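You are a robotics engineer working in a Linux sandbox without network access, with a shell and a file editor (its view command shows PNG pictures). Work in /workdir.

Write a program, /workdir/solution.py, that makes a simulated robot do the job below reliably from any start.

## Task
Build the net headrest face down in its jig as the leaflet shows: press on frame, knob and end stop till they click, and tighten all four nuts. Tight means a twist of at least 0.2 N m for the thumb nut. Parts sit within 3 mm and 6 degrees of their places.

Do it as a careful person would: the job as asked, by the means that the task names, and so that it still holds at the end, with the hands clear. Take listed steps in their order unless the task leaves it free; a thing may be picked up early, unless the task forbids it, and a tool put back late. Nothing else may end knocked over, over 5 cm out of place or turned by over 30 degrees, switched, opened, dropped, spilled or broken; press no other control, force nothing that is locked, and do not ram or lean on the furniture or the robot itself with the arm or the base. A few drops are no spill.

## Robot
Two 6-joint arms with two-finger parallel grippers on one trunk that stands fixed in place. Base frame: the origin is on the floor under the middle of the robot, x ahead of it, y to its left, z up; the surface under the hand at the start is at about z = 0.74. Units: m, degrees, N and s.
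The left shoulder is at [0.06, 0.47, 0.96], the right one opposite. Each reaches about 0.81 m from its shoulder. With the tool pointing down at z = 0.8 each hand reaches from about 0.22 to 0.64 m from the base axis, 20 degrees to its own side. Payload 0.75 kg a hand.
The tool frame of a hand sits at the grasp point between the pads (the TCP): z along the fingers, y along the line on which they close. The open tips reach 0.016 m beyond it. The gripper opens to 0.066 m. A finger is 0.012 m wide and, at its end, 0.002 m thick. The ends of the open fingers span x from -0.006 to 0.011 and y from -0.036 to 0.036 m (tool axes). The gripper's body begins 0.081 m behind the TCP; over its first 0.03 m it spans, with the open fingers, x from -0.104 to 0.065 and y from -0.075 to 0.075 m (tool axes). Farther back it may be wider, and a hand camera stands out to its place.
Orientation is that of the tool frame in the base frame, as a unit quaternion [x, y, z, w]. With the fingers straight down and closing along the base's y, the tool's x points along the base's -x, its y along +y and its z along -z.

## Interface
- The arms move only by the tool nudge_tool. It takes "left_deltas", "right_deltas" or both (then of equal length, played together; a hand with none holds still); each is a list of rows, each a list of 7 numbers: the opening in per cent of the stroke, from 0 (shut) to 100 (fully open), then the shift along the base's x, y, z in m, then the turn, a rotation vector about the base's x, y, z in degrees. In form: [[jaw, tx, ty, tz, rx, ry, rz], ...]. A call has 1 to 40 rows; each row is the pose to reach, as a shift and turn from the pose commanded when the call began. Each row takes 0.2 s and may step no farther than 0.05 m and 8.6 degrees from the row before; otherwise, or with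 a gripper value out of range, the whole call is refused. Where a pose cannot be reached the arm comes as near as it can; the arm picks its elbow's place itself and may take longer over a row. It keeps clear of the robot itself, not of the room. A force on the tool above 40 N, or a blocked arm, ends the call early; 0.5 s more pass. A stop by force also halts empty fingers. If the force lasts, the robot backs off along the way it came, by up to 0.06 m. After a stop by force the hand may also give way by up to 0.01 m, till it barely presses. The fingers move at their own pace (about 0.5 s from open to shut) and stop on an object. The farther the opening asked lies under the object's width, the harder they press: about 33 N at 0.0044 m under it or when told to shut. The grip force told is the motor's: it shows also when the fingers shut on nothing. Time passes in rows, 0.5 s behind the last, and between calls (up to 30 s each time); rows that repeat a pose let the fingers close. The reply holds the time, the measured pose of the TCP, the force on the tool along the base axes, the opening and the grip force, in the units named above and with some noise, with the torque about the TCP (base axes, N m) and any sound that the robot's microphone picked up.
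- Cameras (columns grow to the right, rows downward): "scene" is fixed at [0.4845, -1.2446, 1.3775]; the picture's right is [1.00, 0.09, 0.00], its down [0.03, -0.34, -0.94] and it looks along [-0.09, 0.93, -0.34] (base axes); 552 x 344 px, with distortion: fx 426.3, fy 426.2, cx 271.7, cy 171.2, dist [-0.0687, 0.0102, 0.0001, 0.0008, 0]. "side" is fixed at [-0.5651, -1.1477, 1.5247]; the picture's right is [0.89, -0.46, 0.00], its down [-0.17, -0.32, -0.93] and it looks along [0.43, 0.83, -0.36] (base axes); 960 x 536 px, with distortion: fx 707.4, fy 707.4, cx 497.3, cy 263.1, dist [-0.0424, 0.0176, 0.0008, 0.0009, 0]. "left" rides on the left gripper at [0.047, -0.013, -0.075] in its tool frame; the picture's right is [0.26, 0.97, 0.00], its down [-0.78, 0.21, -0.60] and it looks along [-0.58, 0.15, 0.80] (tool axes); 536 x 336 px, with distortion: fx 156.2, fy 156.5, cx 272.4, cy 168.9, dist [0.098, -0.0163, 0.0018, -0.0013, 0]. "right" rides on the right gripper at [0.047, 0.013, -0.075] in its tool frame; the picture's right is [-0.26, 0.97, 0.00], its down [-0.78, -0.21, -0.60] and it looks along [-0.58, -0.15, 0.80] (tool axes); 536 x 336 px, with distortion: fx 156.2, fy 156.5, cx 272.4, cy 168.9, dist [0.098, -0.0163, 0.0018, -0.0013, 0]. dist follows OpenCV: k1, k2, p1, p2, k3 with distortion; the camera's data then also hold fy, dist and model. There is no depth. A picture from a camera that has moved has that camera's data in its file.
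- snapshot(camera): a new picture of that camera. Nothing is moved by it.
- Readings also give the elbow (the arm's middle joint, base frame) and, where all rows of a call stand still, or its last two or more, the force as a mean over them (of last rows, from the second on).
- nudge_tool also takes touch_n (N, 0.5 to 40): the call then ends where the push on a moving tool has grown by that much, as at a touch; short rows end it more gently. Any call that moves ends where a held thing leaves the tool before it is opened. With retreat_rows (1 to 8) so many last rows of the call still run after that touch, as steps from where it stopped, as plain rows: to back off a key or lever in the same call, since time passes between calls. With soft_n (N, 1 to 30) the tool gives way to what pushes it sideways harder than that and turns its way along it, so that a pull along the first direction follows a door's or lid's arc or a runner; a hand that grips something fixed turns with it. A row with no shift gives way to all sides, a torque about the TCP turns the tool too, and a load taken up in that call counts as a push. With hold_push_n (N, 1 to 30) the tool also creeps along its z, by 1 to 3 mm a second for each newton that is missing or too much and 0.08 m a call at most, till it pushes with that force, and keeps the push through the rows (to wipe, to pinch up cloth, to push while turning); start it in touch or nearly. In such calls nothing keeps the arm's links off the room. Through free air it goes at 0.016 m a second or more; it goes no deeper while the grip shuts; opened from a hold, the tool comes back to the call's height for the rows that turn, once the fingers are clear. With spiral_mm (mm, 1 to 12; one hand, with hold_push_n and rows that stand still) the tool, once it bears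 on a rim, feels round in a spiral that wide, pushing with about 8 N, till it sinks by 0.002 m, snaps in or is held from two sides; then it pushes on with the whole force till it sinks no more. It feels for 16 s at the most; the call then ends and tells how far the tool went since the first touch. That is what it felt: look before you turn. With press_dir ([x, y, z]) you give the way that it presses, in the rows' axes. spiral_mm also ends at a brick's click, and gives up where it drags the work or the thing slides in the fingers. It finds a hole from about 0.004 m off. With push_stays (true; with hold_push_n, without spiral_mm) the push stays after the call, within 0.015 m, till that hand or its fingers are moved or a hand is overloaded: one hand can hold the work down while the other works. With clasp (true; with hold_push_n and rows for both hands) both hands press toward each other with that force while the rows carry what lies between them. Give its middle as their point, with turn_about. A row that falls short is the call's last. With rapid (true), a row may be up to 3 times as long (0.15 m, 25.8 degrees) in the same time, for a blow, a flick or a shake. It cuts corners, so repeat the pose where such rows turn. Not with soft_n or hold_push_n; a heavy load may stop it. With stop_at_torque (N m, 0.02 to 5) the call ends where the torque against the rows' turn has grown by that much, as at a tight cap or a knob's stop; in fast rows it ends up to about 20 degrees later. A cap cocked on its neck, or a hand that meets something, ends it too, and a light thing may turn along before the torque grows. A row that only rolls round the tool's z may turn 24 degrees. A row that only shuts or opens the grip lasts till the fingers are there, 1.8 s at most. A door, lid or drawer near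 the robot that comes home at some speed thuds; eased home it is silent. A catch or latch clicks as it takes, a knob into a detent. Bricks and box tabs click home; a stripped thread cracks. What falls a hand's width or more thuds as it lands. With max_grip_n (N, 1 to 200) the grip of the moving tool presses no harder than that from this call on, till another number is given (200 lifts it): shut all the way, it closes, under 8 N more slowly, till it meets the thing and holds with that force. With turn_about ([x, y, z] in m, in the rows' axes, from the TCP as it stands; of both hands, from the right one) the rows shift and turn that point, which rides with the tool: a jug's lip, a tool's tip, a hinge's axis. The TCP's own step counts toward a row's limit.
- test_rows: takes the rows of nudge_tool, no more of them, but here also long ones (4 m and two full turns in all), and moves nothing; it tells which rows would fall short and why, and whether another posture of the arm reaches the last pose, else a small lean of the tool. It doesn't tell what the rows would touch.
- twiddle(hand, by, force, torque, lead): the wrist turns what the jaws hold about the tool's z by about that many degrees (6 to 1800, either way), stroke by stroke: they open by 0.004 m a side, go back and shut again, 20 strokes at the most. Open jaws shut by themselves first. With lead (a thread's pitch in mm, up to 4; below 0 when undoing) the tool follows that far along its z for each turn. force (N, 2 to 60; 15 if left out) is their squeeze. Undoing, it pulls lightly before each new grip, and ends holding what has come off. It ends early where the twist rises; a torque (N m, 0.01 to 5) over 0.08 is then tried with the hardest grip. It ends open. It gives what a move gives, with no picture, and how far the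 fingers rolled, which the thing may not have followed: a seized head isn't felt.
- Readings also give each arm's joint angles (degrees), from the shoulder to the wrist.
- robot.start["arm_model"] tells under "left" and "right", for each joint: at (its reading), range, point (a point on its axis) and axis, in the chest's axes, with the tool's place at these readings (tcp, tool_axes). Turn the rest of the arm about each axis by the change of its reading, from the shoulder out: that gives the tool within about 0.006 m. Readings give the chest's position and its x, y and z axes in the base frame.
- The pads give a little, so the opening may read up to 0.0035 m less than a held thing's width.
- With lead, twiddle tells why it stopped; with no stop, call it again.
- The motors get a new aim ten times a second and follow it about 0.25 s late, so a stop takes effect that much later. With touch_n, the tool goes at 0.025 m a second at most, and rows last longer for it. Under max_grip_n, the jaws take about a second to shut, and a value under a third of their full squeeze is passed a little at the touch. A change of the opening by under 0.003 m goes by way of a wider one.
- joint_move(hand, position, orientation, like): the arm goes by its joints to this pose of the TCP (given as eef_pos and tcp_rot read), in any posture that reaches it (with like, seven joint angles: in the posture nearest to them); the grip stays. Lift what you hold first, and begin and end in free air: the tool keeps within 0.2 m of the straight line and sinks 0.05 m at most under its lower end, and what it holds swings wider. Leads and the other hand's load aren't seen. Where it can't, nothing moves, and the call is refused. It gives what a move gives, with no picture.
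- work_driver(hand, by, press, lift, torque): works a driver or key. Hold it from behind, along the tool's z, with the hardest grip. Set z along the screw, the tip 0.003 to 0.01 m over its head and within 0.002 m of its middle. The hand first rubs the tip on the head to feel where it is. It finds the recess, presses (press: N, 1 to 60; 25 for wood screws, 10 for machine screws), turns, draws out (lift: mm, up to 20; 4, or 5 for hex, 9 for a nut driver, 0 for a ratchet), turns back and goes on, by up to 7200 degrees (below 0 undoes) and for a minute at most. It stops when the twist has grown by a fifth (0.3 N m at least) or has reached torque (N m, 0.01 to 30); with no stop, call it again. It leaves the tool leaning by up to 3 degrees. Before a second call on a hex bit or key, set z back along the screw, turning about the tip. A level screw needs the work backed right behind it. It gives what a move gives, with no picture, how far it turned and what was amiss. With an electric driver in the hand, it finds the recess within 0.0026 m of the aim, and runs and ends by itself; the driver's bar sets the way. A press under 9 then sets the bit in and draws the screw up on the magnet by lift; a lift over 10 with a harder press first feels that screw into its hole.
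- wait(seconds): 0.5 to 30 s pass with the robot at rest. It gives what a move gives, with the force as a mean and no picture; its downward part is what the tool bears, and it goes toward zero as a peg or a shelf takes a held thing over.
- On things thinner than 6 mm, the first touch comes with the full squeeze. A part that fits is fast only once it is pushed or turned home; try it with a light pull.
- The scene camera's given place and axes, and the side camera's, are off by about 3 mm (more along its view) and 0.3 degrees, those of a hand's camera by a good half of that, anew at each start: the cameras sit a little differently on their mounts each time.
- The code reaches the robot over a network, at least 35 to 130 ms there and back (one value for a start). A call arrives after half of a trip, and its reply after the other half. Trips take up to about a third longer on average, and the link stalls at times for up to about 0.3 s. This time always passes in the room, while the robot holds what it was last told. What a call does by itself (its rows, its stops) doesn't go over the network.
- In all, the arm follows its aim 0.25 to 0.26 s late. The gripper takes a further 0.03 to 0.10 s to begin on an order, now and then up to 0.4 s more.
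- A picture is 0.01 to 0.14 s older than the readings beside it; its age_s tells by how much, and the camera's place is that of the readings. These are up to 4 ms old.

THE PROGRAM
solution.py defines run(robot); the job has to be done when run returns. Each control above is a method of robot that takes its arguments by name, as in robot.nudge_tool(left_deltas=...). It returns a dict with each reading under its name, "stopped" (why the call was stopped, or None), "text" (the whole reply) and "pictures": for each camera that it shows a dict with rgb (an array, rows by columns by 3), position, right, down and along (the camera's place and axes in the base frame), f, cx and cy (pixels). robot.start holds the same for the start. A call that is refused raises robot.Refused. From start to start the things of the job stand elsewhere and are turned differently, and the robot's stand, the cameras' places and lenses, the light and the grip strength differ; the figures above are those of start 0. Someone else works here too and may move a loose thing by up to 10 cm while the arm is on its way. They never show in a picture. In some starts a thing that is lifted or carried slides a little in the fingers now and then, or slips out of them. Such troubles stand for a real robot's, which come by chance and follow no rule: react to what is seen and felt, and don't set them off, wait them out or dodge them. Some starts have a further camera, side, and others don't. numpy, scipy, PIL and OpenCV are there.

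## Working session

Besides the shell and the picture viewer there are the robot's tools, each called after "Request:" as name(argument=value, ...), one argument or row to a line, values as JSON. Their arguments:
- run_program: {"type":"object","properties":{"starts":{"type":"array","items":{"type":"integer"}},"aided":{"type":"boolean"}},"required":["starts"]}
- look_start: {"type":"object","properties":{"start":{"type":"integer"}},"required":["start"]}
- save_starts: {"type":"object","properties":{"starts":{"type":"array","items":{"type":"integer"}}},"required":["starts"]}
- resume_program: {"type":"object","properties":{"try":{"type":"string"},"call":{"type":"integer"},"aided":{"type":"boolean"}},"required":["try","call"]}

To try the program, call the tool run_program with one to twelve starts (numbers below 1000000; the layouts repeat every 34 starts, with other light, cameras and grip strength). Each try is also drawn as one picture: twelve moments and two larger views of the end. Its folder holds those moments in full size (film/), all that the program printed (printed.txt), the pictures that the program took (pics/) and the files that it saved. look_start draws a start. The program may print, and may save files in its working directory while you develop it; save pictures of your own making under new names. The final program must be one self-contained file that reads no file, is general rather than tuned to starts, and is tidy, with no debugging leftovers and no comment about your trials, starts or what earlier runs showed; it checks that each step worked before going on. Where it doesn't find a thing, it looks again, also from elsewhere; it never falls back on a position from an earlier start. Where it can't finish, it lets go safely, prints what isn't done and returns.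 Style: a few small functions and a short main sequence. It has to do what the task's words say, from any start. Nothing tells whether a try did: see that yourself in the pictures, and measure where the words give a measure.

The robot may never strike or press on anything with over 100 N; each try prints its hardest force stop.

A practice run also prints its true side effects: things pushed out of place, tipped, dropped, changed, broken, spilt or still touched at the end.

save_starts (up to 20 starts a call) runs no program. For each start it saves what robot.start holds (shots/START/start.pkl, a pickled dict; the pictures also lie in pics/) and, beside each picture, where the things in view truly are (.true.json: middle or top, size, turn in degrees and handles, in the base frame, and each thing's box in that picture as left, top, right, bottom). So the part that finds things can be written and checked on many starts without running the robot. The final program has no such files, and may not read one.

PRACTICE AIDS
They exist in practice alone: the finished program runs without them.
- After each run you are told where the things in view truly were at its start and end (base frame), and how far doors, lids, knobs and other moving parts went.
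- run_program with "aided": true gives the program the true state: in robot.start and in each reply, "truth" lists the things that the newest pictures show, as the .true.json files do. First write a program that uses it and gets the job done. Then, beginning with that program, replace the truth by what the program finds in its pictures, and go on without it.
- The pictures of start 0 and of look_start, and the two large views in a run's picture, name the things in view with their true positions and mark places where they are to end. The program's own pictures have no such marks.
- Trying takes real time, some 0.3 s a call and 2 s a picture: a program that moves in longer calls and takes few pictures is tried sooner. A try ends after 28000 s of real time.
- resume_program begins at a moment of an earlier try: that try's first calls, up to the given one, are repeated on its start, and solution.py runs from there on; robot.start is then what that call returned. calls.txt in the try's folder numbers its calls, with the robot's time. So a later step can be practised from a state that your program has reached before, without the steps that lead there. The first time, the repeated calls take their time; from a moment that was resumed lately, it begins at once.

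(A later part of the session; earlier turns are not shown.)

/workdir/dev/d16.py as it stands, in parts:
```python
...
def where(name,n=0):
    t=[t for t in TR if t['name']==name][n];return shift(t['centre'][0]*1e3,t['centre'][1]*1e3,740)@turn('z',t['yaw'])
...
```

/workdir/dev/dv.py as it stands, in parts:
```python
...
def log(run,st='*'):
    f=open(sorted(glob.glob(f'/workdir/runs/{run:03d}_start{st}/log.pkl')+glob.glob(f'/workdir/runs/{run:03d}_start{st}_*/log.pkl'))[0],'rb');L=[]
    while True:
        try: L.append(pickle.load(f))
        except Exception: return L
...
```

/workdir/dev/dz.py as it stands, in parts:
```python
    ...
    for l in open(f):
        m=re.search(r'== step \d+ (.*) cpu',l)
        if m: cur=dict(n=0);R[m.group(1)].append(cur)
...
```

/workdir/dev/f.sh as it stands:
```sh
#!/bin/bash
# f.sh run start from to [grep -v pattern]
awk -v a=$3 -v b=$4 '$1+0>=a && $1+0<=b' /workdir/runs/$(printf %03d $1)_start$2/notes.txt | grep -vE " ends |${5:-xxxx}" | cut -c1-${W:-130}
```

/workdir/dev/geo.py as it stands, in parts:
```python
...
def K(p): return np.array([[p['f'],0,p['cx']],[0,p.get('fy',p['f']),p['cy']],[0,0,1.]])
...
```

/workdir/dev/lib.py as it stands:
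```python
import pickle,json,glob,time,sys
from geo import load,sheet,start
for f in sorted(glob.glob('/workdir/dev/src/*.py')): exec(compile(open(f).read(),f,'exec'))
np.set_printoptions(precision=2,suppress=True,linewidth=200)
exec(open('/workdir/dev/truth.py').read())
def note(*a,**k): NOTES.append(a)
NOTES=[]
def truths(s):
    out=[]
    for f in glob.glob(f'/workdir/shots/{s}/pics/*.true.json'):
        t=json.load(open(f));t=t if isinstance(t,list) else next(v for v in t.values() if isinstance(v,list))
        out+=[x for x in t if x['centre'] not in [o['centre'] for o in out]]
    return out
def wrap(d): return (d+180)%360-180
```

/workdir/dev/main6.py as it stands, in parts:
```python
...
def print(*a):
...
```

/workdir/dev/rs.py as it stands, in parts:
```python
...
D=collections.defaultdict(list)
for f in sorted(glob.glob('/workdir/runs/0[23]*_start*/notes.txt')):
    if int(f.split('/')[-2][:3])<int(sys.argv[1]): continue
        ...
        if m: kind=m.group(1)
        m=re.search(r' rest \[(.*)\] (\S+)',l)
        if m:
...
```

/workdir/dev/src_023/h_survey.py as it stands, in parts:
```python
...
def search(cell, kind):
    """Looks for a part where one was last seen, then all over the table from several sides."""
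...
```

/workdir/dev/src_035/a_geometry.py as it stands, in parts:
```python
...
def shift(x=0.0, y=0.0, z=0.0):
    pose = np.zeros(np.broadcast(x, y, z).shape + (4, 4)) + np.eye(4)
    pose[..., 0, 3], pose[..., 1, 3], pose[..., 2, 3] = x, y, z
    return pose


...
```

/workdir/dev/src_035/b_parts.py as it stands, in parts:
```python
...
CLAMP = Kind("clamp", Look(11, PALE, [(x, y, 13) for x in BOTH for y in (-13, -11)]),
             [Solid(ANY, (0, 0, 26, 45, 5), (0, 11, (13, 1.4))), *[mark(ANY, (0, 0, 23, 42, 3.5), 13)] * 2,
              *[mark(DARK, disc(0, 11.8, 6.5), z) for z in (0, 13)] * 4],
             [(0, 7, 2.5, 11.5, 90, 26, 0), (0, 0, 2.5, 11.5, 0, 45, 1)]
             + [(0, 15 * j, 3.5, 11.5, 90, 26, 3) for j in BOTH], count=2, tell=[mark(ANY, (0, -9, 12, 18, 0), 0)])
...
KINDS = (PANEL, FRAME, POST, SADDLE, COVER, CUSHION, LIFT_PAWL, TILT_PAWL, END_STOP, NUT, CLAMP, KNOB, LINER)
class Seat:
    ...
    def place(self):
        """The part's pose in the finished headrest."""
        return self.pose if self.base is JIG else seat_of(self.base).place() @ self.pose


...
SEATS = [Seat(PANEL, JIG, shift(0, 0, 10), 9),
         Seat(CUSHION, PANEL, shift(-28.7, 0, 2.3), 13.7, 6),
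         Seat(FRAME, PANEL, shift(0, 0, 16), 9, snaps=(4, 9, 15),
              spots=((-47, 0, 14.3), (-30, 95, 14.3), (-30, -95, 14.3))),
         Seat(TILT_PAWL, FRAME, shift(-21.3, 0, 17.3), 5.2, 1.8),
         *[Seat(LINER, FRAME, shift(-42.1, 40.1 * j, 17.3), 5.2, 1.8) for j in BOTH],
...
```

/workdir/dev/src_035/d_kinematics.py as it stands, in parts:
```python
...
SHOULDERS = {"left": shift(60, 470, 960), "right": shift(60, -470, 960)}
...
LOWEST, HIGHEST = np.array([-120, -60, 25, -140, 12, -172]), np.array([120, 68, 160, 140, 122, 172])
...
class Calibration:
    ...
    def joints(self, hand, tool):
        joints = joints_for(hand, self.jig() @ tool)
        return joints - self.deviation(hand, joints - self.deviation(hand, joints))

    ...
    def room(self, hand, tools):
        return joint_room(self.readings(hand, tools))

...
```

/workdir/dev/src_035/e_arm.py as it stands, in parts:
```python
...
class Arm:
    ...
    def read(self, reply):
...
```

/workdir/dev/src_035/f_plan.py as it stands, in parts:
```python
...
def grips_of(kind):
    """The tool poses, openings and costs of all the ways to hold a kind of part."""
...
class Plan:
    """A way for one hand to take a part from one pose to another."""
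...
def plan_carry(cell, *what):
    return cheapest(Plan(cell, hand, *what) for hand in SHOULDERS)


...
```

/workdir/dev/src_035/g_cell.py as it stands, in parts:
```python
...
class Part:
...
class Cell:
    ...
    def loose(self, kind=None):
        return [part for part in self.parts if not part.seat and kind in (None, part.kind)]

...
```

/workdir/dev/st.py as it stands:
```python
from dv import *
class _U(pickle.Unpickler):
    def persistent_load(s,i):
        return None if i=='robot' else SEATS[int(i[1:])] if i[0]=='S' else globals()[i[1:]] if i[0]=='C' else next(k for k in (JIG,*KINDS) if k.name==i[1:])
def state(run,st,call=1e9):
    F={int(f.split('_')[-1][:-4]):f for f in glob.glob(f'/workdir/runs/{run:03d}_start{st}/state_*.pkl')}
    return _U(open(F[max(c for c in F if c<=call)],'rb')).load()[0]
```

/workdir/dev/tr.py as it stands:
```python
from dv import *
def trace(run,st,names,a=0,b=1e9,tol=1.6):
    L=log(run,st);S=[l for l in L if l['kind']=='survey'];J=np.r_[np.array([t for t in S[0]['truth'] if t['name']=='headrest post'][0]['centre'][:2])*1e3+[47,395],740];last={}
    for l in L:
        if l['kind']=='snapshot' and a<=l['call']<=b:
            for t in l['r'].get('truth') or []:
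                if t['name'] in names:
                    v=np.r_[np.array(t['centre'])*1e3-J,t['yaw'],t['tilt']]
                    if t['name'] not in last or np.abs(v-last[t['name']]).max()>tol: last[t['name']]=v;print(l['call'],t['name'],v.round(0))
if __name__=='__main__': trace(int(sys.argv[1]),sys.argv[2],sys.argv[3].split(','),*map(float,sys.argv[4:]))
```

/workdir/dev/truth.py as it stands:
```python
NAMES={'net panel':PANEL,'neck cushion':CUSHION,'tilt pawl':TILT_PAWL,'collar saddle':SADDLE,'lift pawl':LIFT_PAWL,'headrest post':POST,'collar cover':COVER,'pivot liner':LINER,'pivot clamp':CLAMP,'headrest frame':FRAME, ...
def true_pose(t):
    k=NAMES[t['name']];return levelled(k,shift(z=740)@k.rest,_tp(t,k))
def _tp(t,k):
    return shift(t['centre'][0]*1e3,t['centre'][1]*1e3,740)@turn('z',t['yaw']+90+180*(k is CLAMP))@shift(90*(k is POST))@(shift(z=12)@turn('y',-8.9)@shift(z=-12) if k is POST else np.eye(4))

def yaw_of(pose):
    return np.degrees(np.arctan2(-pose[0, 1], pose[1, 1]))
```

View /workdir/dev/m.png

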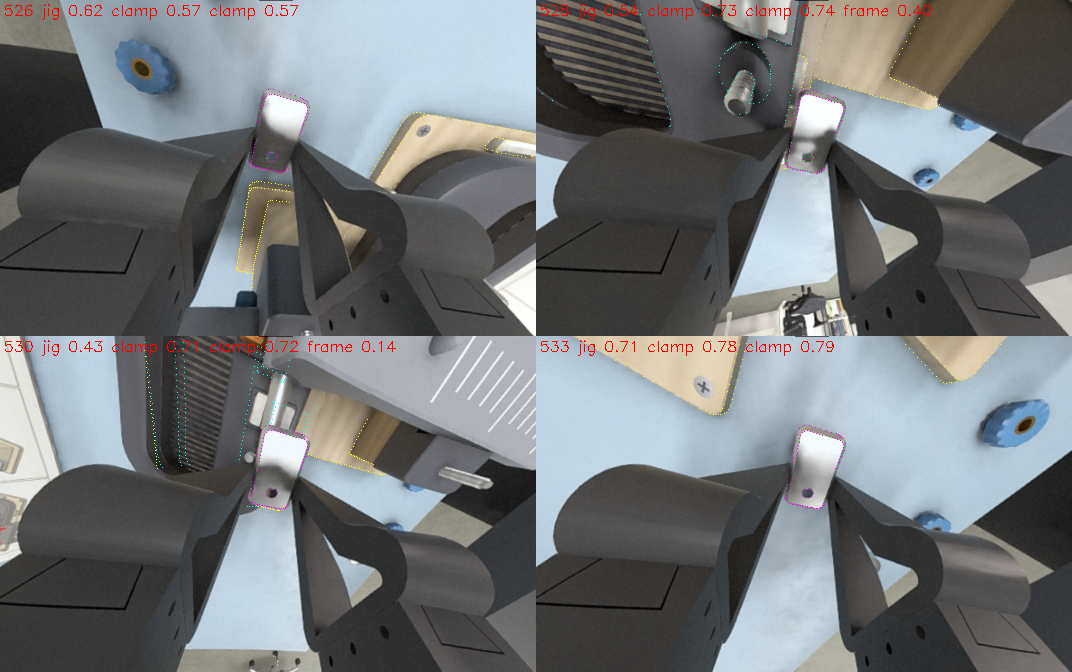

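```bash
cd /workdir/dev; cat src/d_kinematics.py | sed -n 1,100p; python - <<'P'
from st import *
np.set_printoptions(precision=1,suppress=True,linewidth=200)
L=log(35,170);c=state(35,170,516)
pl=plan_carry(c,c.loose(CLAMP)[0],c.loose(CLAMP)[0].pose,SEATS[10].place(),0)
print(pl.hand,pl.cost)
for z in (-3,15,30,40,45,50,54,64):
    t=shift(z=z)@pl.goal@pl.grip;print(z,c.calibration.joints('left',t),c.calibration.room('left',t[None]))
f=[l for l in L if l['kind']=='follow' and l['call']==527][0];print(f['path'][-4:],f['q'])
print(LOWEST,HIGHEST)
P
```

```text
# ---------------------------------------------------------------- kinematics

SHOULDERS = {"left": shift(60, 470, 960), "right": shift(60, -470, 960)}
SENSES = {"left": np.array([-1, 1, 1, -1, 1, -1]), "right": np.ones(6)}
MOUNTS = {"left": from_twist([47.14, -12.52, -75, -31.18, -24.0, 72.39]),
          "right": from_twist([47.14, 12.52, -75, -25.7, -33.41, 100.83])}
ELBOW, FOREARM, TOOL = (59.55, 0, 300.0), 300.0, 199.8
AXES = (2, 1, 1, 2, 1, 2)
LOWEST, HIGHEST = np.array([-120, -60, 25, -140, 12, -172]), np.array([120, 68, 160, 140, 122, 172])


def links(hand, joints):
    """The poses of the six links; the last is the tool's."""
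    steps = (SHOULDERS[hand], np.eye(4), shift(*ELBOW), shift(z=FOREARM), np.eye(4), shift(z=TOOL))
    pose, poses = np.eye(4), []
    for step, axis, angle in zip(steps, AXES, joints):
        pose = pose @ step @ turn("xyz"[axis], angle)
        poses.append(pose)
    return np.array(poses)


def joints_for(hand, tools):
    """Joint angles for tool poses in the base frame; beyond its reach the arm is stretched toward them."""
    x, y, z = np.moveaxis(tools[..., :3, 3] - TOOL * tools[..., :3, 2] - SHOULDERS[hand][:3, 3], -1, 0)
    upper, crank = np.linalg.norm(ELBOW), np.arctan2(ELBOW[0], ELBOW[2])
    bend = np.arccos(np.clip((x * x + y * y + z * z - upper ** 2 - FOREARM ** 2) / (2 * upper * FOREARM), -1, 1))
    lean = np.arctan2(np.hypot(x, y), z) - np.arctan2(FOREARM * np.sin(bend), upper + FOREARM * np.cos(bend))
    arm = np.degrees([np.arctan2(y, x), lean - crank, bend + crank])
    rest = turn("y", -arm[1] - arm[2]) @ turn("z", -arm[0]) @ tools
    wrist = np.degrees([np.arctan2(rest[..., 1, 2], rest[..., 0, 2]), np.arccos(rest[..., 2, 2].clip(-1, 1)),
                        np.arctan2(rest[..., 2, 1], -rest[..., 2, 0])])
    return np.stack([*arm, *wrist], -1)


def joint_room(joints):
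    """How far the joints are from the nearest end of their useful ranges."""
    return np.minimum(joints - LOWEST, HIGHEST - joints).min(-1)


def turn_slopes(poses, axes, frame):
    """How frame moves, in its own axes, for a degree round an axis of each pose."""
    seen = inv(frame) @ poses
    axes = seen[range(len(axes)), :3, axes]
    return np.c_[np.radians(np.cross(seen[:, :3, 3], axes)), axes].T


def weight_torques(poses):
    """Roughly the torque, in N m, that the arm's weight puts on each joint."""
    torques = np.zeros(6)
    for mass, link, centre in ((0.8, 1, (20, 0, 200)), (0.75, 2, (0, 0, 190)), (1.0, 5, (5, 0, -110))):
        lever = apply(poses[link], centre) - poses[:, :3, 3]
        axes = poses[range(6), :3, AXES]
        torques[:link + 1] += (0.0098 * mass * (lever[:, 0] * axes[:, 1] - lever[:, 1] * axes[:, 0]))[:link + 1]
    return torques


class Calibration:
    """The jig's place and each arm's joint offsets, sag and camera seat, from sightings of the jig."""

    ARM_GUESS = np.r_[np.zeros(6), 0, 0.03, 0.1, 0.2, 0, 0, np.zeros(6)]
    ARM_SPREAD = np.r_[1, 1, 0.7, 3, 2, 3, 0.01, 0.08, 0.1, 0.3, 0.3, 0.01, 1.2, 1.5, 2, 0.2, 0.2, 0.2]
    PLAY = np.array([0.3, 0.3, 0.3, 0.06, 0.06, 0.06])
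    SLOTS = {"left": slice(3, 21), "right": slice(21, 39)}

    def __init__(self):
        self.guess = np.r_[550, 0, 0, self.ARM_GUESS, self.ARM_GUESS]
        self.spread = np.r_[30, 30, 0.1, self.ARM_SPREAD, self.ARM_SPREAD]
        self.values, self.covariance = self.guess.copy(), np.diag(self.spread ** 2)
        self.sightings = []

    def jig(self):
        return shift(*self.values[:2], TABLE) @ turn("z", self.values[2])

    def move_jig(self, by):
        self.guess[:2] += by
        self.values[:2] += by

    def deviation(self, hand, joints):
        values = self.values[self.SLOTS[hand]]
        return values[:6] + values[6:12] * weight_torques(links(hand, joints))

    def tool(self, hand, joints):
        return inv(self.jig()) @ links(hand, joints + self.deviation(hand, joints))[-1]

    def joints(self, hand, tool):
        joints = joints_for(hand, self.jig() @ tool)
        return joints - self.deviation(hand, joints - self.deviation(hand, joints))

    def readings(self, hand, tools):
        """About what the joints would read at each of many tool poses."""
        return joints_for(hand, self.jig() @ tools) - self.values[self.SLOTS[hand]][:6]

    def room(self, hand, tools):
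        return joint_room(self.readings(hand, tools))

    def mount(self, hand):
        return MOUNTS[hand] @ from_twist(self.values[self.SLOTS[hand]][12:])

    def camera(self, hand, joints):
        """The camera's pose, and how it moves against the jig with each of the values."""
left 3.0607649886758246
-3 [ -43.6   63.    32.9   -6.5   78.9 -133. ] [5.3]
15 [ -43.6   62.2   31.    -6.5   81.6 -133.3] [6.]
30 [ -43.6   61.9   28.7   -6.4   84.2 -133.6] [4.]
40 [ -43.6   61.9   26.7   -6.4   86.1 -133.8] [2.1]
45 [ -43.6   62.    25.6   -6.4   87.2 -133.9] [0.9]
50 [ -43.6   62.2   24.2   -6.4   88.3 -134. ] [-0.4]
54 [ -43.6   62.5   23.    -6.4   89.3 -134.1] [-1.7]
64 [ -43.6   63.6   18.9   -6.4   92.3 -134.4] [-5.8]
[[ -44.    66.    22.9   -6.3  101.2 -128.1]
 [ -43.5   67.6   19.8   -6.8  102.9 -135.6]
 [ -43.5   67.6   25.    -6.7   97.7 -135. ]
 [ -43.5   68.    25.    -6.7   96.8 -134.9]] [ -43.4   68.8   24.8   -6.5   96.7 -135.1]
[-120  -60   25 -140   12 -172] [120  68 160 140 122 172]
```

```bash
cd /workdir/dev; cat > rs2.py <<'P'
from lib import *
import glob,re,sys,collections
D=collections.defaultdict(list);K={k.name:k for k in KINDS}
for f in sorted(glob.glob('/workdir/runs/0[23]*_start*/notes.txt')):
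    if int(f.split('/')[-2][:3])<29: continue
    kind=None
    for l in open(f):
        m=re.search(r'== step \d+ (.*) cpu',l)
        if m: kind=m.group(1)
        m=re.search(r' rest \[(.*)\] (\S+)',l)
        if m and float(m.group(2))>.5:
            e=np.array(m.group(1).split(),float);s=K[kind].size
            D[kind].append((round(e[2]+np.radians(abs(e[3])*s[1]+abs(e[4])*s[0])/2,1),f.split('/')[-2][1:].replace('_start','/'),l.split()[0]))
for k,v in D.items(): print(k,len(v),np.median([x[0] for x in v]),[' '.join(map(str,x)) for x in sorted(v)[-5:]])
P
python rs2.py; python tr.py 35 169 "net panel" 80 700;  W=150 ./f.sh 35 169 72 91
```

```text
net panel 61 -0.7 ['0.1 34/147 176', '0.2 30/109 107', '0.4 29/92 97', '0.8 31/128 99', '6.9 35/169 94']
cushion 74 3.6 ['5.4 30/121 126', '5.5 31/133 185', '5.9 29/79 266', '6.1 30/119 136', '6.8 29/79 347']
tilt pawl 67 0.3 ['1.5 31/128 186', '1.7 29/72 204', '2.7 30/109 268', '3.4 29/79 416', '4.5 29/76 190']
liner 124 -0.05 ['2.0 30/105 264', '2.1 30/104 550', '2.4 35/168 478', '3.8 31/132 244', '4.2 29/76 294']
saddle 60 0.6499999999999999 ['1.3 31/138 396', '1.4 31/132 276', '1.6 30/105 314', '1.8 35/166 273', '1.9 31/128 258']
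lift pawl 72 0.25 ['2.2 34/153 411', '2.3 30/115 310', '2.4 31/123 308', '2.9 34/149 321', '3.2 34/145 345']
post 65 1.3 ['6.0 34/150 367', '8.3 29/68 286', '10.6 35/164 339', '12.8 29/76 496', '17.6 29/76 503']
clamp 155 0.2 ['4.6 35/174 485', '5.4 35/175 384', '5.6 31/127 310', '5.7 29/101 382', '6.0 35/170 509']
cover 58 0.2 ['0.9 30/114 448', '0.9 34/148 584', '1.0 31/138 547', '1.0 35/166 415', '1.2 31/123 479']
thumb nut 529 0.6 ['2.5 35/176 617', '2.6 29/79 917', '2.9 35/174 745', '3.2 29/72 722', '4.1 31/127 481']
frame 2 2.75 ['2.3 30/104 285', '3.2 30/104 292']
81 net panel [ 27. 224.  40.  -2.   0.]
84 net panel [  0. -59.  61. -90.   2.]
86 net panel [  0. -59.  46. -90.   2.]
88 net panel [  0. -59.  37. -90.   2.]
91 net panel [  1. -61.  27. -90.   2.]
119 net panel [  0. -58.  27. -91.   2.]
122 net panel [  1. -54.  27. -94.   2.]
125 net panel [  0. -54.  27. -91.   2.]
128 net panel [  1. -51.  27. -92.   2.]
131 net panel [ -1. -50.  27. -90.   2.]
134 net panel [  0. -48.  27. -91.   2.]
137 net panel [  0. -46.  27. -91.   2.]
143 net panel [  0. -44.  27. -91.   2.]
146 net panel [  0. -42.  27. -91.   2.]
155 net panel [  0. -40.  26. -91.   2.]
208 net panel [  0. -38.  27. -91.   2.]
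247 net panel [  0. -36.  26. -91.   2.]
303 net panel [  0. -34.  26. -91.   2.]
309 net panel [ -1. -32.  26. -90.   2.]
315 net panel [  0. -30.  26. -91.   2.]
323 net panel [  0. -28.  26. -91.   2.]
326 net panel [  0. -26.  26. -91.   2.]
328 net panel [ -1. -26.  28. -91.   4.]
331 net panel [  0. -26.  26. -91.   2.]
382 net panel [  0. -24.  26. -91.   2.]
640 net panel [ -1. -24.  28. -91.   4.]
643 net panel [  0. -23.  26. -91.   2.]
681 net panel [ -2. -20.  30. -90.   8.]
684 net panel [ -1. -19.  26. -90.   2.]
687 net panel [  0. -17.  26. -90.   2.]
693 net panel [ -1. -14.  26. -90.   2.]
696 net panel [ -2. -13.  31. -90.   9.]
699 net panel [  5.  -9.  29. -90.   5.]
73 238s seen [-0.1 0.0 -2.0 -0.1 -0.1 -0.4] 0.89
75 240s seen [-1.1 -3.9 -1.5 -0.2 0.2 -0.2] 0.59
77 242s seen [1.4 0.0 -1.8 0.0 0.2 -0.1] 0.55
78 244s at grip [0.5 -0.1 0.1 -0.2 -0.2 0.1]
79 245s width 15.40 15.30 [1.2 -0.1 -0.3 -0.1 -0.3 0.2]
81 247s held [-0.7 0.5 2.0 1.4 0.1 0.3] 0.70 [-1.5 0.6 2.7 1.9 0.3 0.5] 0.73
84 258s held [-0.3 0.6 2.1 1.4 0.2 0.3] 0.73 [-0.3 0.7 2.8 1.8 0.3 0.4] 0.76
86 260s held [-0.5 0.6 1.9 1.3 0.0 0.2] 0.75 [-0.9 0.7 2.6 1.8 0.1 0.3] 0.78
88 262s held [-0.4 0.5 2.3 1.4 0.2 0.4] 0.73 [-0.6 0.6 3.1 1.9 0.3 0.5] 0.75
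89 264s in [0.0 0.0] [0.2 -0.5 4.5 -0.2 -0.1 0.0] 9
91 266s held [-0.9 0.6 1.4 1.7 2.0 0.3] 0.70 [-3.9 0.6 2.0 2.2 2.2 0.4] 0.77
91 266s down [0.9 -1.8 1.9 -2.1 -0.7 0.1] 0.00 0
```

```bash
cd /workdir/dev; W=130 ./f.sh 35 177 225 345 | grep -v "seen\|fallen tilt pawl [0-9]*:" | head -64; python tr.py 35 177 "tilt pawl" 230 600 2.5 | tr '\n' ';' | sed 's/tilt pawl//g; s/  */ /g'
```

```text
225 571s in [0.0 0.0] [2.5 0.7 5.9 0.1 -0.6 0.2] 9
227 573s held [0.4 0.5 -0.1 0.2 -0.9 -0.8] 0.39 [0.2 0.4 0.0 -2.1 -0.7 -2.1] 0.54
228 575s in [-0.3 0.3] [1.9 1.0 5.3 -0.1 -0.3 -0.1] 9
229 579s REPLY nudge_tool None | heard: snap
230 579s held [0.2 0.0 -0.1 -0.1 -1.0 0.2] 0.50 [0.2 0.0 -0.1 -0.2 -1.0 0.2] 0.50
230 579s down [0.3 0.4 1.3 -0.9 -0.4 -0.4] 0.00 1
232 583s truth [1.0 0.0 57.0] 0.00 1 [26.0 88.0]
232 583s == step 3 tilt pawl cpu 69
232 583s plan tilt pawl right 10.23 [8.9 2.4 23.4] [-0.0 -14.0 -140.0] [-21.3 0.0 43.3]
239 596s at grip [1.6 -0.3 1.1 -0.2 -0.5 -0.1]
240 598s closer [-0.1 -0.3 -0.2 -0.2 0.2 -0.0]
241 599s width 23.10 25.22 [0.4 -0.7 0.1 -0.3 -0.0 0.1]
243 601s held [1.3 -0.3 -0.4 -0.1 0.7 0.9] 0.60 [-0.5 -0.4 7.5 -0.4 -10.5 3.0] 0.68
246 614s held [1.4 -0.5 -0.9 -0.0 0.8 0.9] 0.61 [3.2 -0.3 -5.3 0.4 4.2 0.6] 0.63
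248 616s held [1.4 -0.4 -0.9 -0.2 1.2 1.0] 0.57 [3.3 -0.1 -5.4 -0.2 2.7 1.1] 0.54
250 618s held [1.4 0.0 -0.3 -0.5 1.0 1.1] 0.47 [2.7 -0.1 -3.8 -0.3 3.1 1.1] 0.51
251 620s in [0.0 0.0] [1.1 0.6 0.2 0.0 -0.1 0.1] 5.20
253 622s held [1.4 -0.1 -0.9 -0.5 0.5 1.1] 0.62 [2.9 -0.2 -4.1 -0.3 1.7 1.4] 0.61
253 622s down [0.3 0.8 0.8 0.1 0.5 0.0] 1.80 0
262 653s rest [0.6 3.0 0.7 3.7 -1.8 -4.5] 0.36
262 653s TROUBLE the tilt pawl doesn't sit right
262 653s truth [-21.0 6.0 54.0] -2.00 24 [42.0 65.0]
262 653s == step 3 tilt pawl cpu 72
278 728s found fallen tilt pawl 1.62 [-20.4 6.0 54.1] 24.63
278 728s truth [-21.0 6.0 54.0] -2.00 24 [42.0 65.0]
278 728s plan tilt pawl right 7.53 [7.6 -1.4 23.1] [-0.0 8.0 -148.0] [-209.2 -169.4 0.0]
286 757s at grip [-0.2 -0.3 -0.1 -0.1 0.0 -0.1]
287 758s width 22.80 24.88 [-0.0 -0.7 -1.5 -0.1 0.2 -0.1]
289 760s held [0.3 0.2 -0.5 0.1 -3.0 -0.5] 0.78 [0.3 0.1 -0.2 -0.0 -4.9 -0.6] 0.87
292 772s held [-0.1 0.2 -0.3 0.0 -2.4 -0.3] 0.83 [-0.2 0.2 0.4 -0.1 -4.5 -0.7] 0.93
307 818s found fallen tilt pawl 1.68 [-207.2 -169.0 6.7] 0.00
307 818s truth [-208.0 -168.0 7.0] 119.00 0 [0.0 14.0]
307 818s plan tilt pawl right 12.31 [-7.9 -1.4 24.3] [-0.0 8.0 132.0] [-21.3 0.0 43.3]
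314 840s at grip [-2.1 0.3 -1.4 -0.1 0.3 -0.0]
315 841s closer [-0.8 -0.3 -1.1 -0.2 0.0 0.1]
316 842s width 23.50 24.88 [0.4 0.1 0.4 -0.0 -0.1 0.2]
318 844s held [-0.8 0.5 -0.7 -0.2 -3.6 0.3] 0.74 [-2.0 0.0 4.1 -0.1 6.0 1.3] 0.77
320 852s held [-0.6 0.5 -1.0 -0.3 -4.1 0.7] 0.74 [-0.7 0.4 0.2 -1.0 12.3 1.9] 0.91
322 854s held [-0.5 0.6 -1.0 -0.3 -4.3 0.7] 0.71 [-1.6 0.1 3.7 -0.4 6.2 2.1] 0.66
324 855s held [0.4 0.3 -0.1 -0.4 4.6 1.3] 0.67 [0.7 0.5 -0.8 -1.1 6.2 1.5] 0.84
325 858s in [0.0 0.0] [-0.4 -0.2 -1.5 -0.4 -0.1 0.2] 5.20
327 859s held [-0.6 0.3 -0.4 -0.4 -2.9 0.9] 0.70 [0.5 0.2 -0.2 -1.0 6.7 1.9] 0.88
327 859s down [3.3 0.3 0.5 -0.3 -7.4 -0.3] 1.80 0
329 863s held [-0.7 0.4 -0.3 -0.5 -2.7 0.9] 0.76 [0.3 0.2 0.2 -1.0 6.7 1.9] 0.90
329 863s down [3.5 0.7 1.7 -0.2 -7.3 -0.2] 1.80 0
331 865s held [-0.5 0.6 -0.6 -0.4 -2.6 1.1] 0.64 [-1.9 0.3 4.7 -0.9 6.3 2.7] 0.63
332 868s in [-0.3 0.3] [1.5 -0.7 0.6 -0.0 -0.3 0.0] 5.20
334 869s held [-0.7 0.6 -0.5 -0.2 -3.4 0.3] 0.71 [0.2 0.3 0.4 -1.2 6.7 2.2] 0.88
334 869s down [2.6 -0.3 0.2 -0.7 -1.1 0.7] 1.80 0
343 901s rest [0.4 0.3 -0.8 -0.6 -7.2 0.0] 0.78
343 901s TROUBLE the tilt pawl doesn't sit right
343 901s truth [-21.0 1.0 50.0] 0.00 0 [43.0 57.0]
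343 901s == step 3 tilt pawl cpu 107
230 [-135. -525. 7. -92. 0.];243 [-135. -524. 42. -90. 17.];246 [-25. 4. 85. -87. 17.];248 [-20. 3. 71. -87. 17.];250 [-22. 0. 57. -88. 16.];253 [-20. 3. 53. -87. 17.];257 [-21. 6. 54. -92. 24.];289 [-20. 3. 83. -92. 16.];292 [-208. -170. 27. 29. 8.];297 [-208. -168. 7. 29. 0.];318 [-209. -168. 37. 29. 1.];320 [-27. 2. 80. -89. 4.];322 [-21. -2. 67. -90. 4.];324 [-23. -2. 55. -89. 5.];327 [-21. 0. 50. -88. 3.];331 [-21. 0. 62. -88. 3.];334 [-21. 0. 51. -88. 6.];338 [-21. 1. 50. -90. 0.];371 [-19. 3. 83. -86. 4.];373 [ -73. -469. 30. 169. 5.];378 [ -74. -467. 7. 169. 0.];399 [ -75. -467. 38. 169. 0.];402 [-22. 3. 84. 90. 0.];404 [-21. 0. 67. 90. 0.];406 [-20. 0. 58. 90. 1.];409 [-23. 1. 55. 90. 0.];412 [-19. 1. 57. 90. 3.];421 [-18. 2. 60. 90. 3.];424 [-21. 3. 58. 90. 1.];430 [-21. 1. 55. 90. 4.];433 [-22. 3. 55. 90. 1.];436 [-20. 0. 56. 90. 2.];439 [-19. 5. 60. 91. 1.];442 [-21. 2. 56. 90. 2.];445 [-19. 2. 59. 90. 3.];448 [-23. 3. 56. 90. 14.];451 [-20. -1. 60. 89. 7.];455 [-189. -111. 24. 171. 11.];460 [-190. -113. 7. 171. 0.];483 [-189. -112. 37. 170. 4.];485 [-25. 1. 80. 91. 5.];487 [-21. 1. 64. 89. 16.];489 [-20. 1. 58. 87. 16.];495 [-17. -1. 59. 87. 18.];498 [-20. 0. 60. 87. 18.];504 [-21. 0. 53. 88. 19.];508 [-22. 0. 52. 92. 30.];541 [-21. 3. 85. 90. 33.];543 [ -60. -477. 27. 28. 6.];548 [ -56. -476. 7. 28. 0.];569 [ -57. -476. 37. 28. 0.];571 [-23. 2. 81. 90. 0.];573 [-20. 0. 66. 90. 0.];575 [-19. 1. 59. 90. 0.];578 [-21. 1. 54. 90. 0.];583 [-20. 1. 50. 90. 1.];
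```

```bash
cd /workdir/dev; cat > rl.py <<'P'
from dv import *
import re
N={'tilt pawl':'tilt pawl','liner':'pivot liner','clamp':'pivot clamp'}
for f in sorted(glob.glob('/workdir/runs/0[23]*_start*/notes.txt')):
    run,st=f.split('/')[-2].split('_start')
    if int(run)<29: continue
    T=open(f).read().split('\n');L=None
    for i,l in enumerate(T):
        m=re.search(r' plan (tilt pawl|liner|clamp) (\w+) (\S+) \[.*?\] \[(.*?)\] \[(.*?)\]',l)
        if m and abs(float(m.group(4).split()[1]))>1 and float(m.group(5).split()[2])>20:
            L=L or log(int(run),st);H=[];end=''
            for x in T[i+1:]:
                if 'TROUBLE' in x: end=x[-22:]
                if ' plan ' in x or '== step' in x: break
                if ' held ' in x: H.append(int(x.split()[0]))
                if ' width ' in x: w=x.split()[3:5]
            tl=[max([t for t in e['r']['truth'] if t['name']==N[m.group(1)]] or [dict(centre=[0,0,0],tilt=-1)],key=lambda t:t['centre'][2])['tilt'] for e in L if e['kind']=='snapshot' and e['call'] in H[:5]]
            print(run,st,m.group(1),m.group(2)[0],m.group(3),m.group(4),w,tl,len(H),end)
P
python rl.py; python - <<'P'
from st import *
for st in (177,172,173):
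  c=state(35,st,300)
  for s in (3,4,5):
    k=SEATS[s].kind;G=grips_of(k)[0];E=Rotation.from_matrix(G[:,:3,:3]).as_euler('ZXY',True).round()
    for h in SHOULDERS:
        p=Plan(c,h,Part(k,shift(-220,0)@k.rest),shift(-220,0)@k.rest,SEATS[s].place(),1.8)
        o=[]
        for r in (0,8,14):
            x=np.where(abs(E[:,1])==r,p.put_costs,np.inf);o.append(f'{x.min():.1f} {E[x.argmin()].astype(int).tolist() if np.isfinite(x.min()) else ""}')
        print(st,k.name,h,o)
P
```

```text
029 69 tilt pawl r 5.68 90.0 8.0 -164.0 ['13.30', '14.98'] [3, 4, 3, 3, 3] 20 
029 69 liner r 5.19 90.0 8.0 180.0 ['24.20', '25.17'] [1, 2, 1, 1, 2] 5 
029 69 liner r 9.31 90.0 14.0 -172.0 ['24.20', '25.73'] [0, 2, 1, 1, 2] 5 
029 76 tilt pawl l 7.09 -0.0 8.0 -140.0 ['23.00', '24.88'] [1, 0, 1, 3, 1] 6 pawl doesn't sit right
029 76 tilt pawl l 8.56 -0.0 8.0 -140.0 ['23.20', '24.88'] [0, 1, 1, 1, 1] 5 
029 76 liner r 7.09 90.0 8.0 -156.0 ['23.30', '25.17'] [1, 1, 2, 2, 2] 5 iner doesn't sit right
029 76 liner l 7.39 90.0 -8.0 -140.0 ['23.60', '25.17'] [0, 2, 1, 1, 2] 5 
029 76 liner l 6.81 90.0 8.0 156.0 ['23.50', '25.17'] [3, 3, 2, 4, 3] 5 
029 78 tilt pawl l 5.89 -0.0 8.0 -148.0 ['23.10', '24.88'] [0, 1, 1, 0, 1] 5 
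029 78 liner r 5.88 90.0 8.0 -156.0 ['23.60', '25.17'] [3, 6, 6, 6, 6] 6 
029 78 liner l 5.37 90.0 -8.0 -164.0 ['23.60', '25.17'] [0, 1, 0, 1, 0] 5 
029 95 liner r 6.13 90.0 -8.0 164.0 ['23.80', '25.17'] [0, 4, 2, 3, 3] 5 
029 95 clamp l 7.17 90.0 -8.0 -140.0 ['25.90', '27.00'] [0, 1, 0, 1, 1] 5 
030 104 tilt pawl r 10.52 -0.0 -14.0 -140.0 ['22.80', '25.22'] [0, 1, 1, 0, 1] 5 
030 104 liner l 16.99 90.0 -14.0 -140.0 ['4.40', '25.73'] [] 0 ngers missed the liner
030 104 liner r 20.56 -0.0 -14.0 -132.0 ['0.00', '17.10'] [] 0 ngers missed the liner
030 104 liner l 16.58 90.0 -14.0 -140.0 ['23.40', '25.73'] [0, 17, 17, 17, 17] 5 iner doesn't sit right
030 104 liner l 17.30 90.0 -14.0 -132.0 ['23.60', '25.73'] [0, 7, 7, 7, 7] 6 
030 104 clamp r 5.64 90.0 8.0 -156.0 ['25.80', '27.00'] [3, 3, 3, 3, 3] 6 
030 104 clamp l 10.67 90.0 -14.0 -148.0 ['25.80', '27.40'] [0, 3, 2, 2, 3] 5 
030 105 tilt pawl r 10.81 -0.0 -14.0 -140.0 ['23.60', '25.22'] [1, 1, 0, 0, 2] 5 
030 105 liner l 14.13 90.0 -14.0 -140.0 ['23.80', '25.73'] [0, 7, 7, 7, 7] 5 
030 105 clamp l 10.07 90.0 -14.0 -148.0 ['26.20', '27.40'] [0, 1, 1, 2, 2] 5 
030 108 clamp l 4.88 90.0 -8.0 -172.0 ['25.90', '27.00'] [0, 1, 1, 1, 0] 5 
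030 109 tilt pawl r 10.22 -0.0 -14.0 -140.0 ['23.10', '25.22'] [14, 13, 13, 13, 14] 5 
030 109 liner r 5.74 90.0 8.0 -148.0 ['23.60', '25.17'] [1, 1, 1, 1, 1] 5 
030 109 liner l 10.48 90.0 -14.0 -140.0 ['24.00', '25.73'] [0, 0, 0, 1, 1] 6 
030 109 clamp r 6.78 90.0 8.0 -156.0 ['25.90', '27.00'] [1, 12, 7, 7, 4] 5 
030 109 clamp l 7.85 90.0 -8.0 -140.0 ['25.90', '27.00'] [0, 1, 1, 1, 1] 5 
030 116 liner l 6.56 90.0 -8.0 -140.0 ['23.50', '25.17'] [0, 1, 0, 1, 2] 5 
031 138 tilt pawl r 14.78 -0.0 14.0 140.0 ['23.20', '25.22'] [8, 6, 7, 6, 8] 5 
031 138 liner r 6.15 90.0 8.0 -148.0 ['23.50', '25.17'] [0, 1, 1, 2, 1] 5 
031 138 liner l 17.61 90.0 -14.0 -140.0 ['23.50', '25.73'] [0, 2, 1, 2, 1] 6 
031 138 clamp l 10.57 90.0 -14.0 -140.0 ['25.90', '27.40'] [0, 1, 1, 2, 1] 5 
031 143 tilt pawl r 10.21 -0.0 -14.0 -140.0 ['0.00', '25.22'] [] 0 s missed the tilt pawl
031 143 tilt pawl r 11.01 -0.0 -14.0 -140.0 ['23.60', '25.22'] [1, 1, 1, 1, 5] 9 
031 143 liner r 5.73 90.0 8.0 -148.0 ['24.00', '25.17'] [0, 1, 1, 1, 1] 7 
031 143 liner l 10.39 90.0 -14.0 -140.0 ['23.60', '25.73'] [0, 18, 18, 18, 18] 5 
031 143 clamp r 5.65 90.0 8.0 -156.0 ['26.00', '27.00'] [1, 2, 1, 2, 1] 5 
031 143 clamp l 7.66 90.0 -8.0 -140.0 ['26.00', '27.00'] [0, 1, 1, 1, 4] 24 sn't go into its place
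031 143 clamp l 10.54 90.0 -8.0 -132.0 ['26.00', '27.00'] [0, 1, 1, 1, 5] 20 sn't go into its place
031 143 clamp l 9.66 90.0 -8.0 -140.0 ['26.00', '27.00'] [0, 1, 0, 1, 8] 27 sn't go into its place
031 143 clamp l 10.18 -90.0 8.0 140.0 ['26.00', '27.00'] [1, 1, 1, 2, 6] 23 sn't go into its place
031 143 clamp l 11.27 90.0 -14.0 -156.0 ['26.40', '27.40'] [0, 4, 2, 3, 10] 23 sn't go into its place
031 143 clamp l 11.21 90.0 -8.0 -140.0 ['26.00', '27.00'] [5, 4, 4, 4, 4] 22 sn't go into its place
031 143 clamp l 11.92 -90.0 8.0 140.0 ['26.00', '27.00'] [5, 0, 1, 1, 1] 19 sn't go into its place
031 143 clamp l 13.33 -90.0 14.0 156.0 ['26.40', '27.40'] [5, 1, 0, 1, 15] 20 sn't go into its place
034 150 liner l 6.54 90.0 -8.0 -140.0 ['23.70', '25.17'] [1, 1, 1, 2, 3] 5 
034 153 tilt pawl l 6.72 -0.0 8.0 -148.0 ['23.20', '24.88'] [11, 12, 12, 12, 11] 5 
035 168 tilt pawl l 7.23 90.0 -8.0 -140.0 ['12.90', '14.98'] [3, 3, 4, 3, 3] 5 
035 172 tilt pawl r 14.75 -0.0 14.0 140.0 ['22.80', '25.22'] [15, 14, 14, 15, 14] 5 
035 172 liner l 16.98 90.0 -14.0 -140.0 ['24.00', '25.73'] [0, 2, 1, 1, 2] 5 
035 172 clamp l 10.57 90.0 -14.0 -148.0 ['26.00', '27.40'] [0, 5, 4, 4, 4] 5 
035 173 tilt pawl r 11.08 -0.0 -14.0 -140.0 ['23.80', '25.22'] [0, 0, 0, 1, 0] 5 
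035 173 liner l 13.76 90.0 -14.0 -140.0 ['24.60', '25.73'] [0, 16, 17, 17, 17] 19 sn't go into its place
035 173 liner l 16.23 90.0 -14.0 -132.0 ['23.80', '25.73'] [0, 5, 4, 4, 5] 16 
035 173 clamp l 10.07 90.0 -14.0 -148.0 ['26.10', '27.40'] [0, 2, 1, 2, 11] 6 
035 176 clamp l 4.88 90.0 -8.0 -172.0 ['26.20', '27.00'] [0, 2, 1, 2, 0] 5 
035 177 tilt pawl r 10.23 -0.0 -14.0 -140.0 ['23.10', '25.22'] [17, 17, 17, 16, 17] 5 pawl doesn't sit right
035 177 tilt pawl r 12.31 -0.0 8.0 132.0 ['23.50', '24.88'] [1, 4, 4, 5, 3] 8 pawl doesn't sit right
035 177 tilt pawl r 13.28 -0.0 -8.0 -140.0 ['22.80', '24.88'] [0, 0, 0, 1, 0] 19 too far in the fingers
035 177 tilt pawl r 13.62 -0.0 14.0 140.0 ['23.50', '25.22'] [4, 5, 16, 16, 18] 9 pawl doesn't sit right
035 177 tilt pawl r 14.61 -0.0 -8.0 -140.0 ['23.10', '24.88'] [0, 0, 0, 0, 0] 7 
035 177 liner r 5.73 90.0 8.0 -148.0 ['23.80', '25.17'] [0, 2, 2, 1, 1] 12 
035 177 liner l 10.39 90.0 -14.0 -140.0 ['24.10', '25.73'] [0, 3, 2, 2, 3] 6 
035 177 clamp r 5.58 90.0 8.0 -156.0 ['25.50', '27.00'] [2, 3, 3, 3, 3] 6 
035 177 clamp l 7.19 90.0 -8.0 -140.0 ['25.80', '27.00'] [0, 2, 0, 1, 1] 6 
177 tilt pawl left ['inf ', 'inf ', 'inf ']
177 tilt pawl right ['inf ', '11.8 [0, -8, -140]', '11.3 [0, -14, -140]']
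177 liner left ['inf ', 'inf ', 'inf ']
177 liner right ['5.1 [0, 0, -132]', '5.7 [90, 8, -148]', '8.2 [90, 14, -156]']
177 liner left ['13.9 [0, 0, -132]', '14.7 [90, -8, -132]', '10.0 [90, -14, -140]']
177 liner right ['inf ', 'inf ', '16.7 [0, -14, -132]']
172 tilt pawl left ['inf ', 'inf ', 'inf ']
172 tilt pawl right ['inf ', '13.9 [0, 8, 132]', '10.2 [0, -14, -140]']
172 liner left ['inf ', 'inf ', 'inf ']
172 liner right ['6.6 [0, 0, -132]', '6.1 [90, 8, -148]', '8.3 [90, 14, -156]']
172 liner left ['inf ', 'inf ', '15.9 [90, -14, -132]']
172 liner right ['inf ', 'inf ', '19.4 [0, -14, -132]']
173 tilt pawl left ['inf ', 'inf ', 'inf ']
173 tilt pawl right ['inf ', 'inf ', 'inf ']
173 liner left ['inf ', 'inf ', 'inf ']
173 liner right ['2.8 [0, 0, -148]', '5.9 [90, 8, -148]', '7.7 [90, 14, -156]']
173 liner left ['inf ', '9.4 [0, 8, -132]', '10.4 [0, 14, -140]']
173 liner right ['inf ', 'inf ', 'inf ']
```

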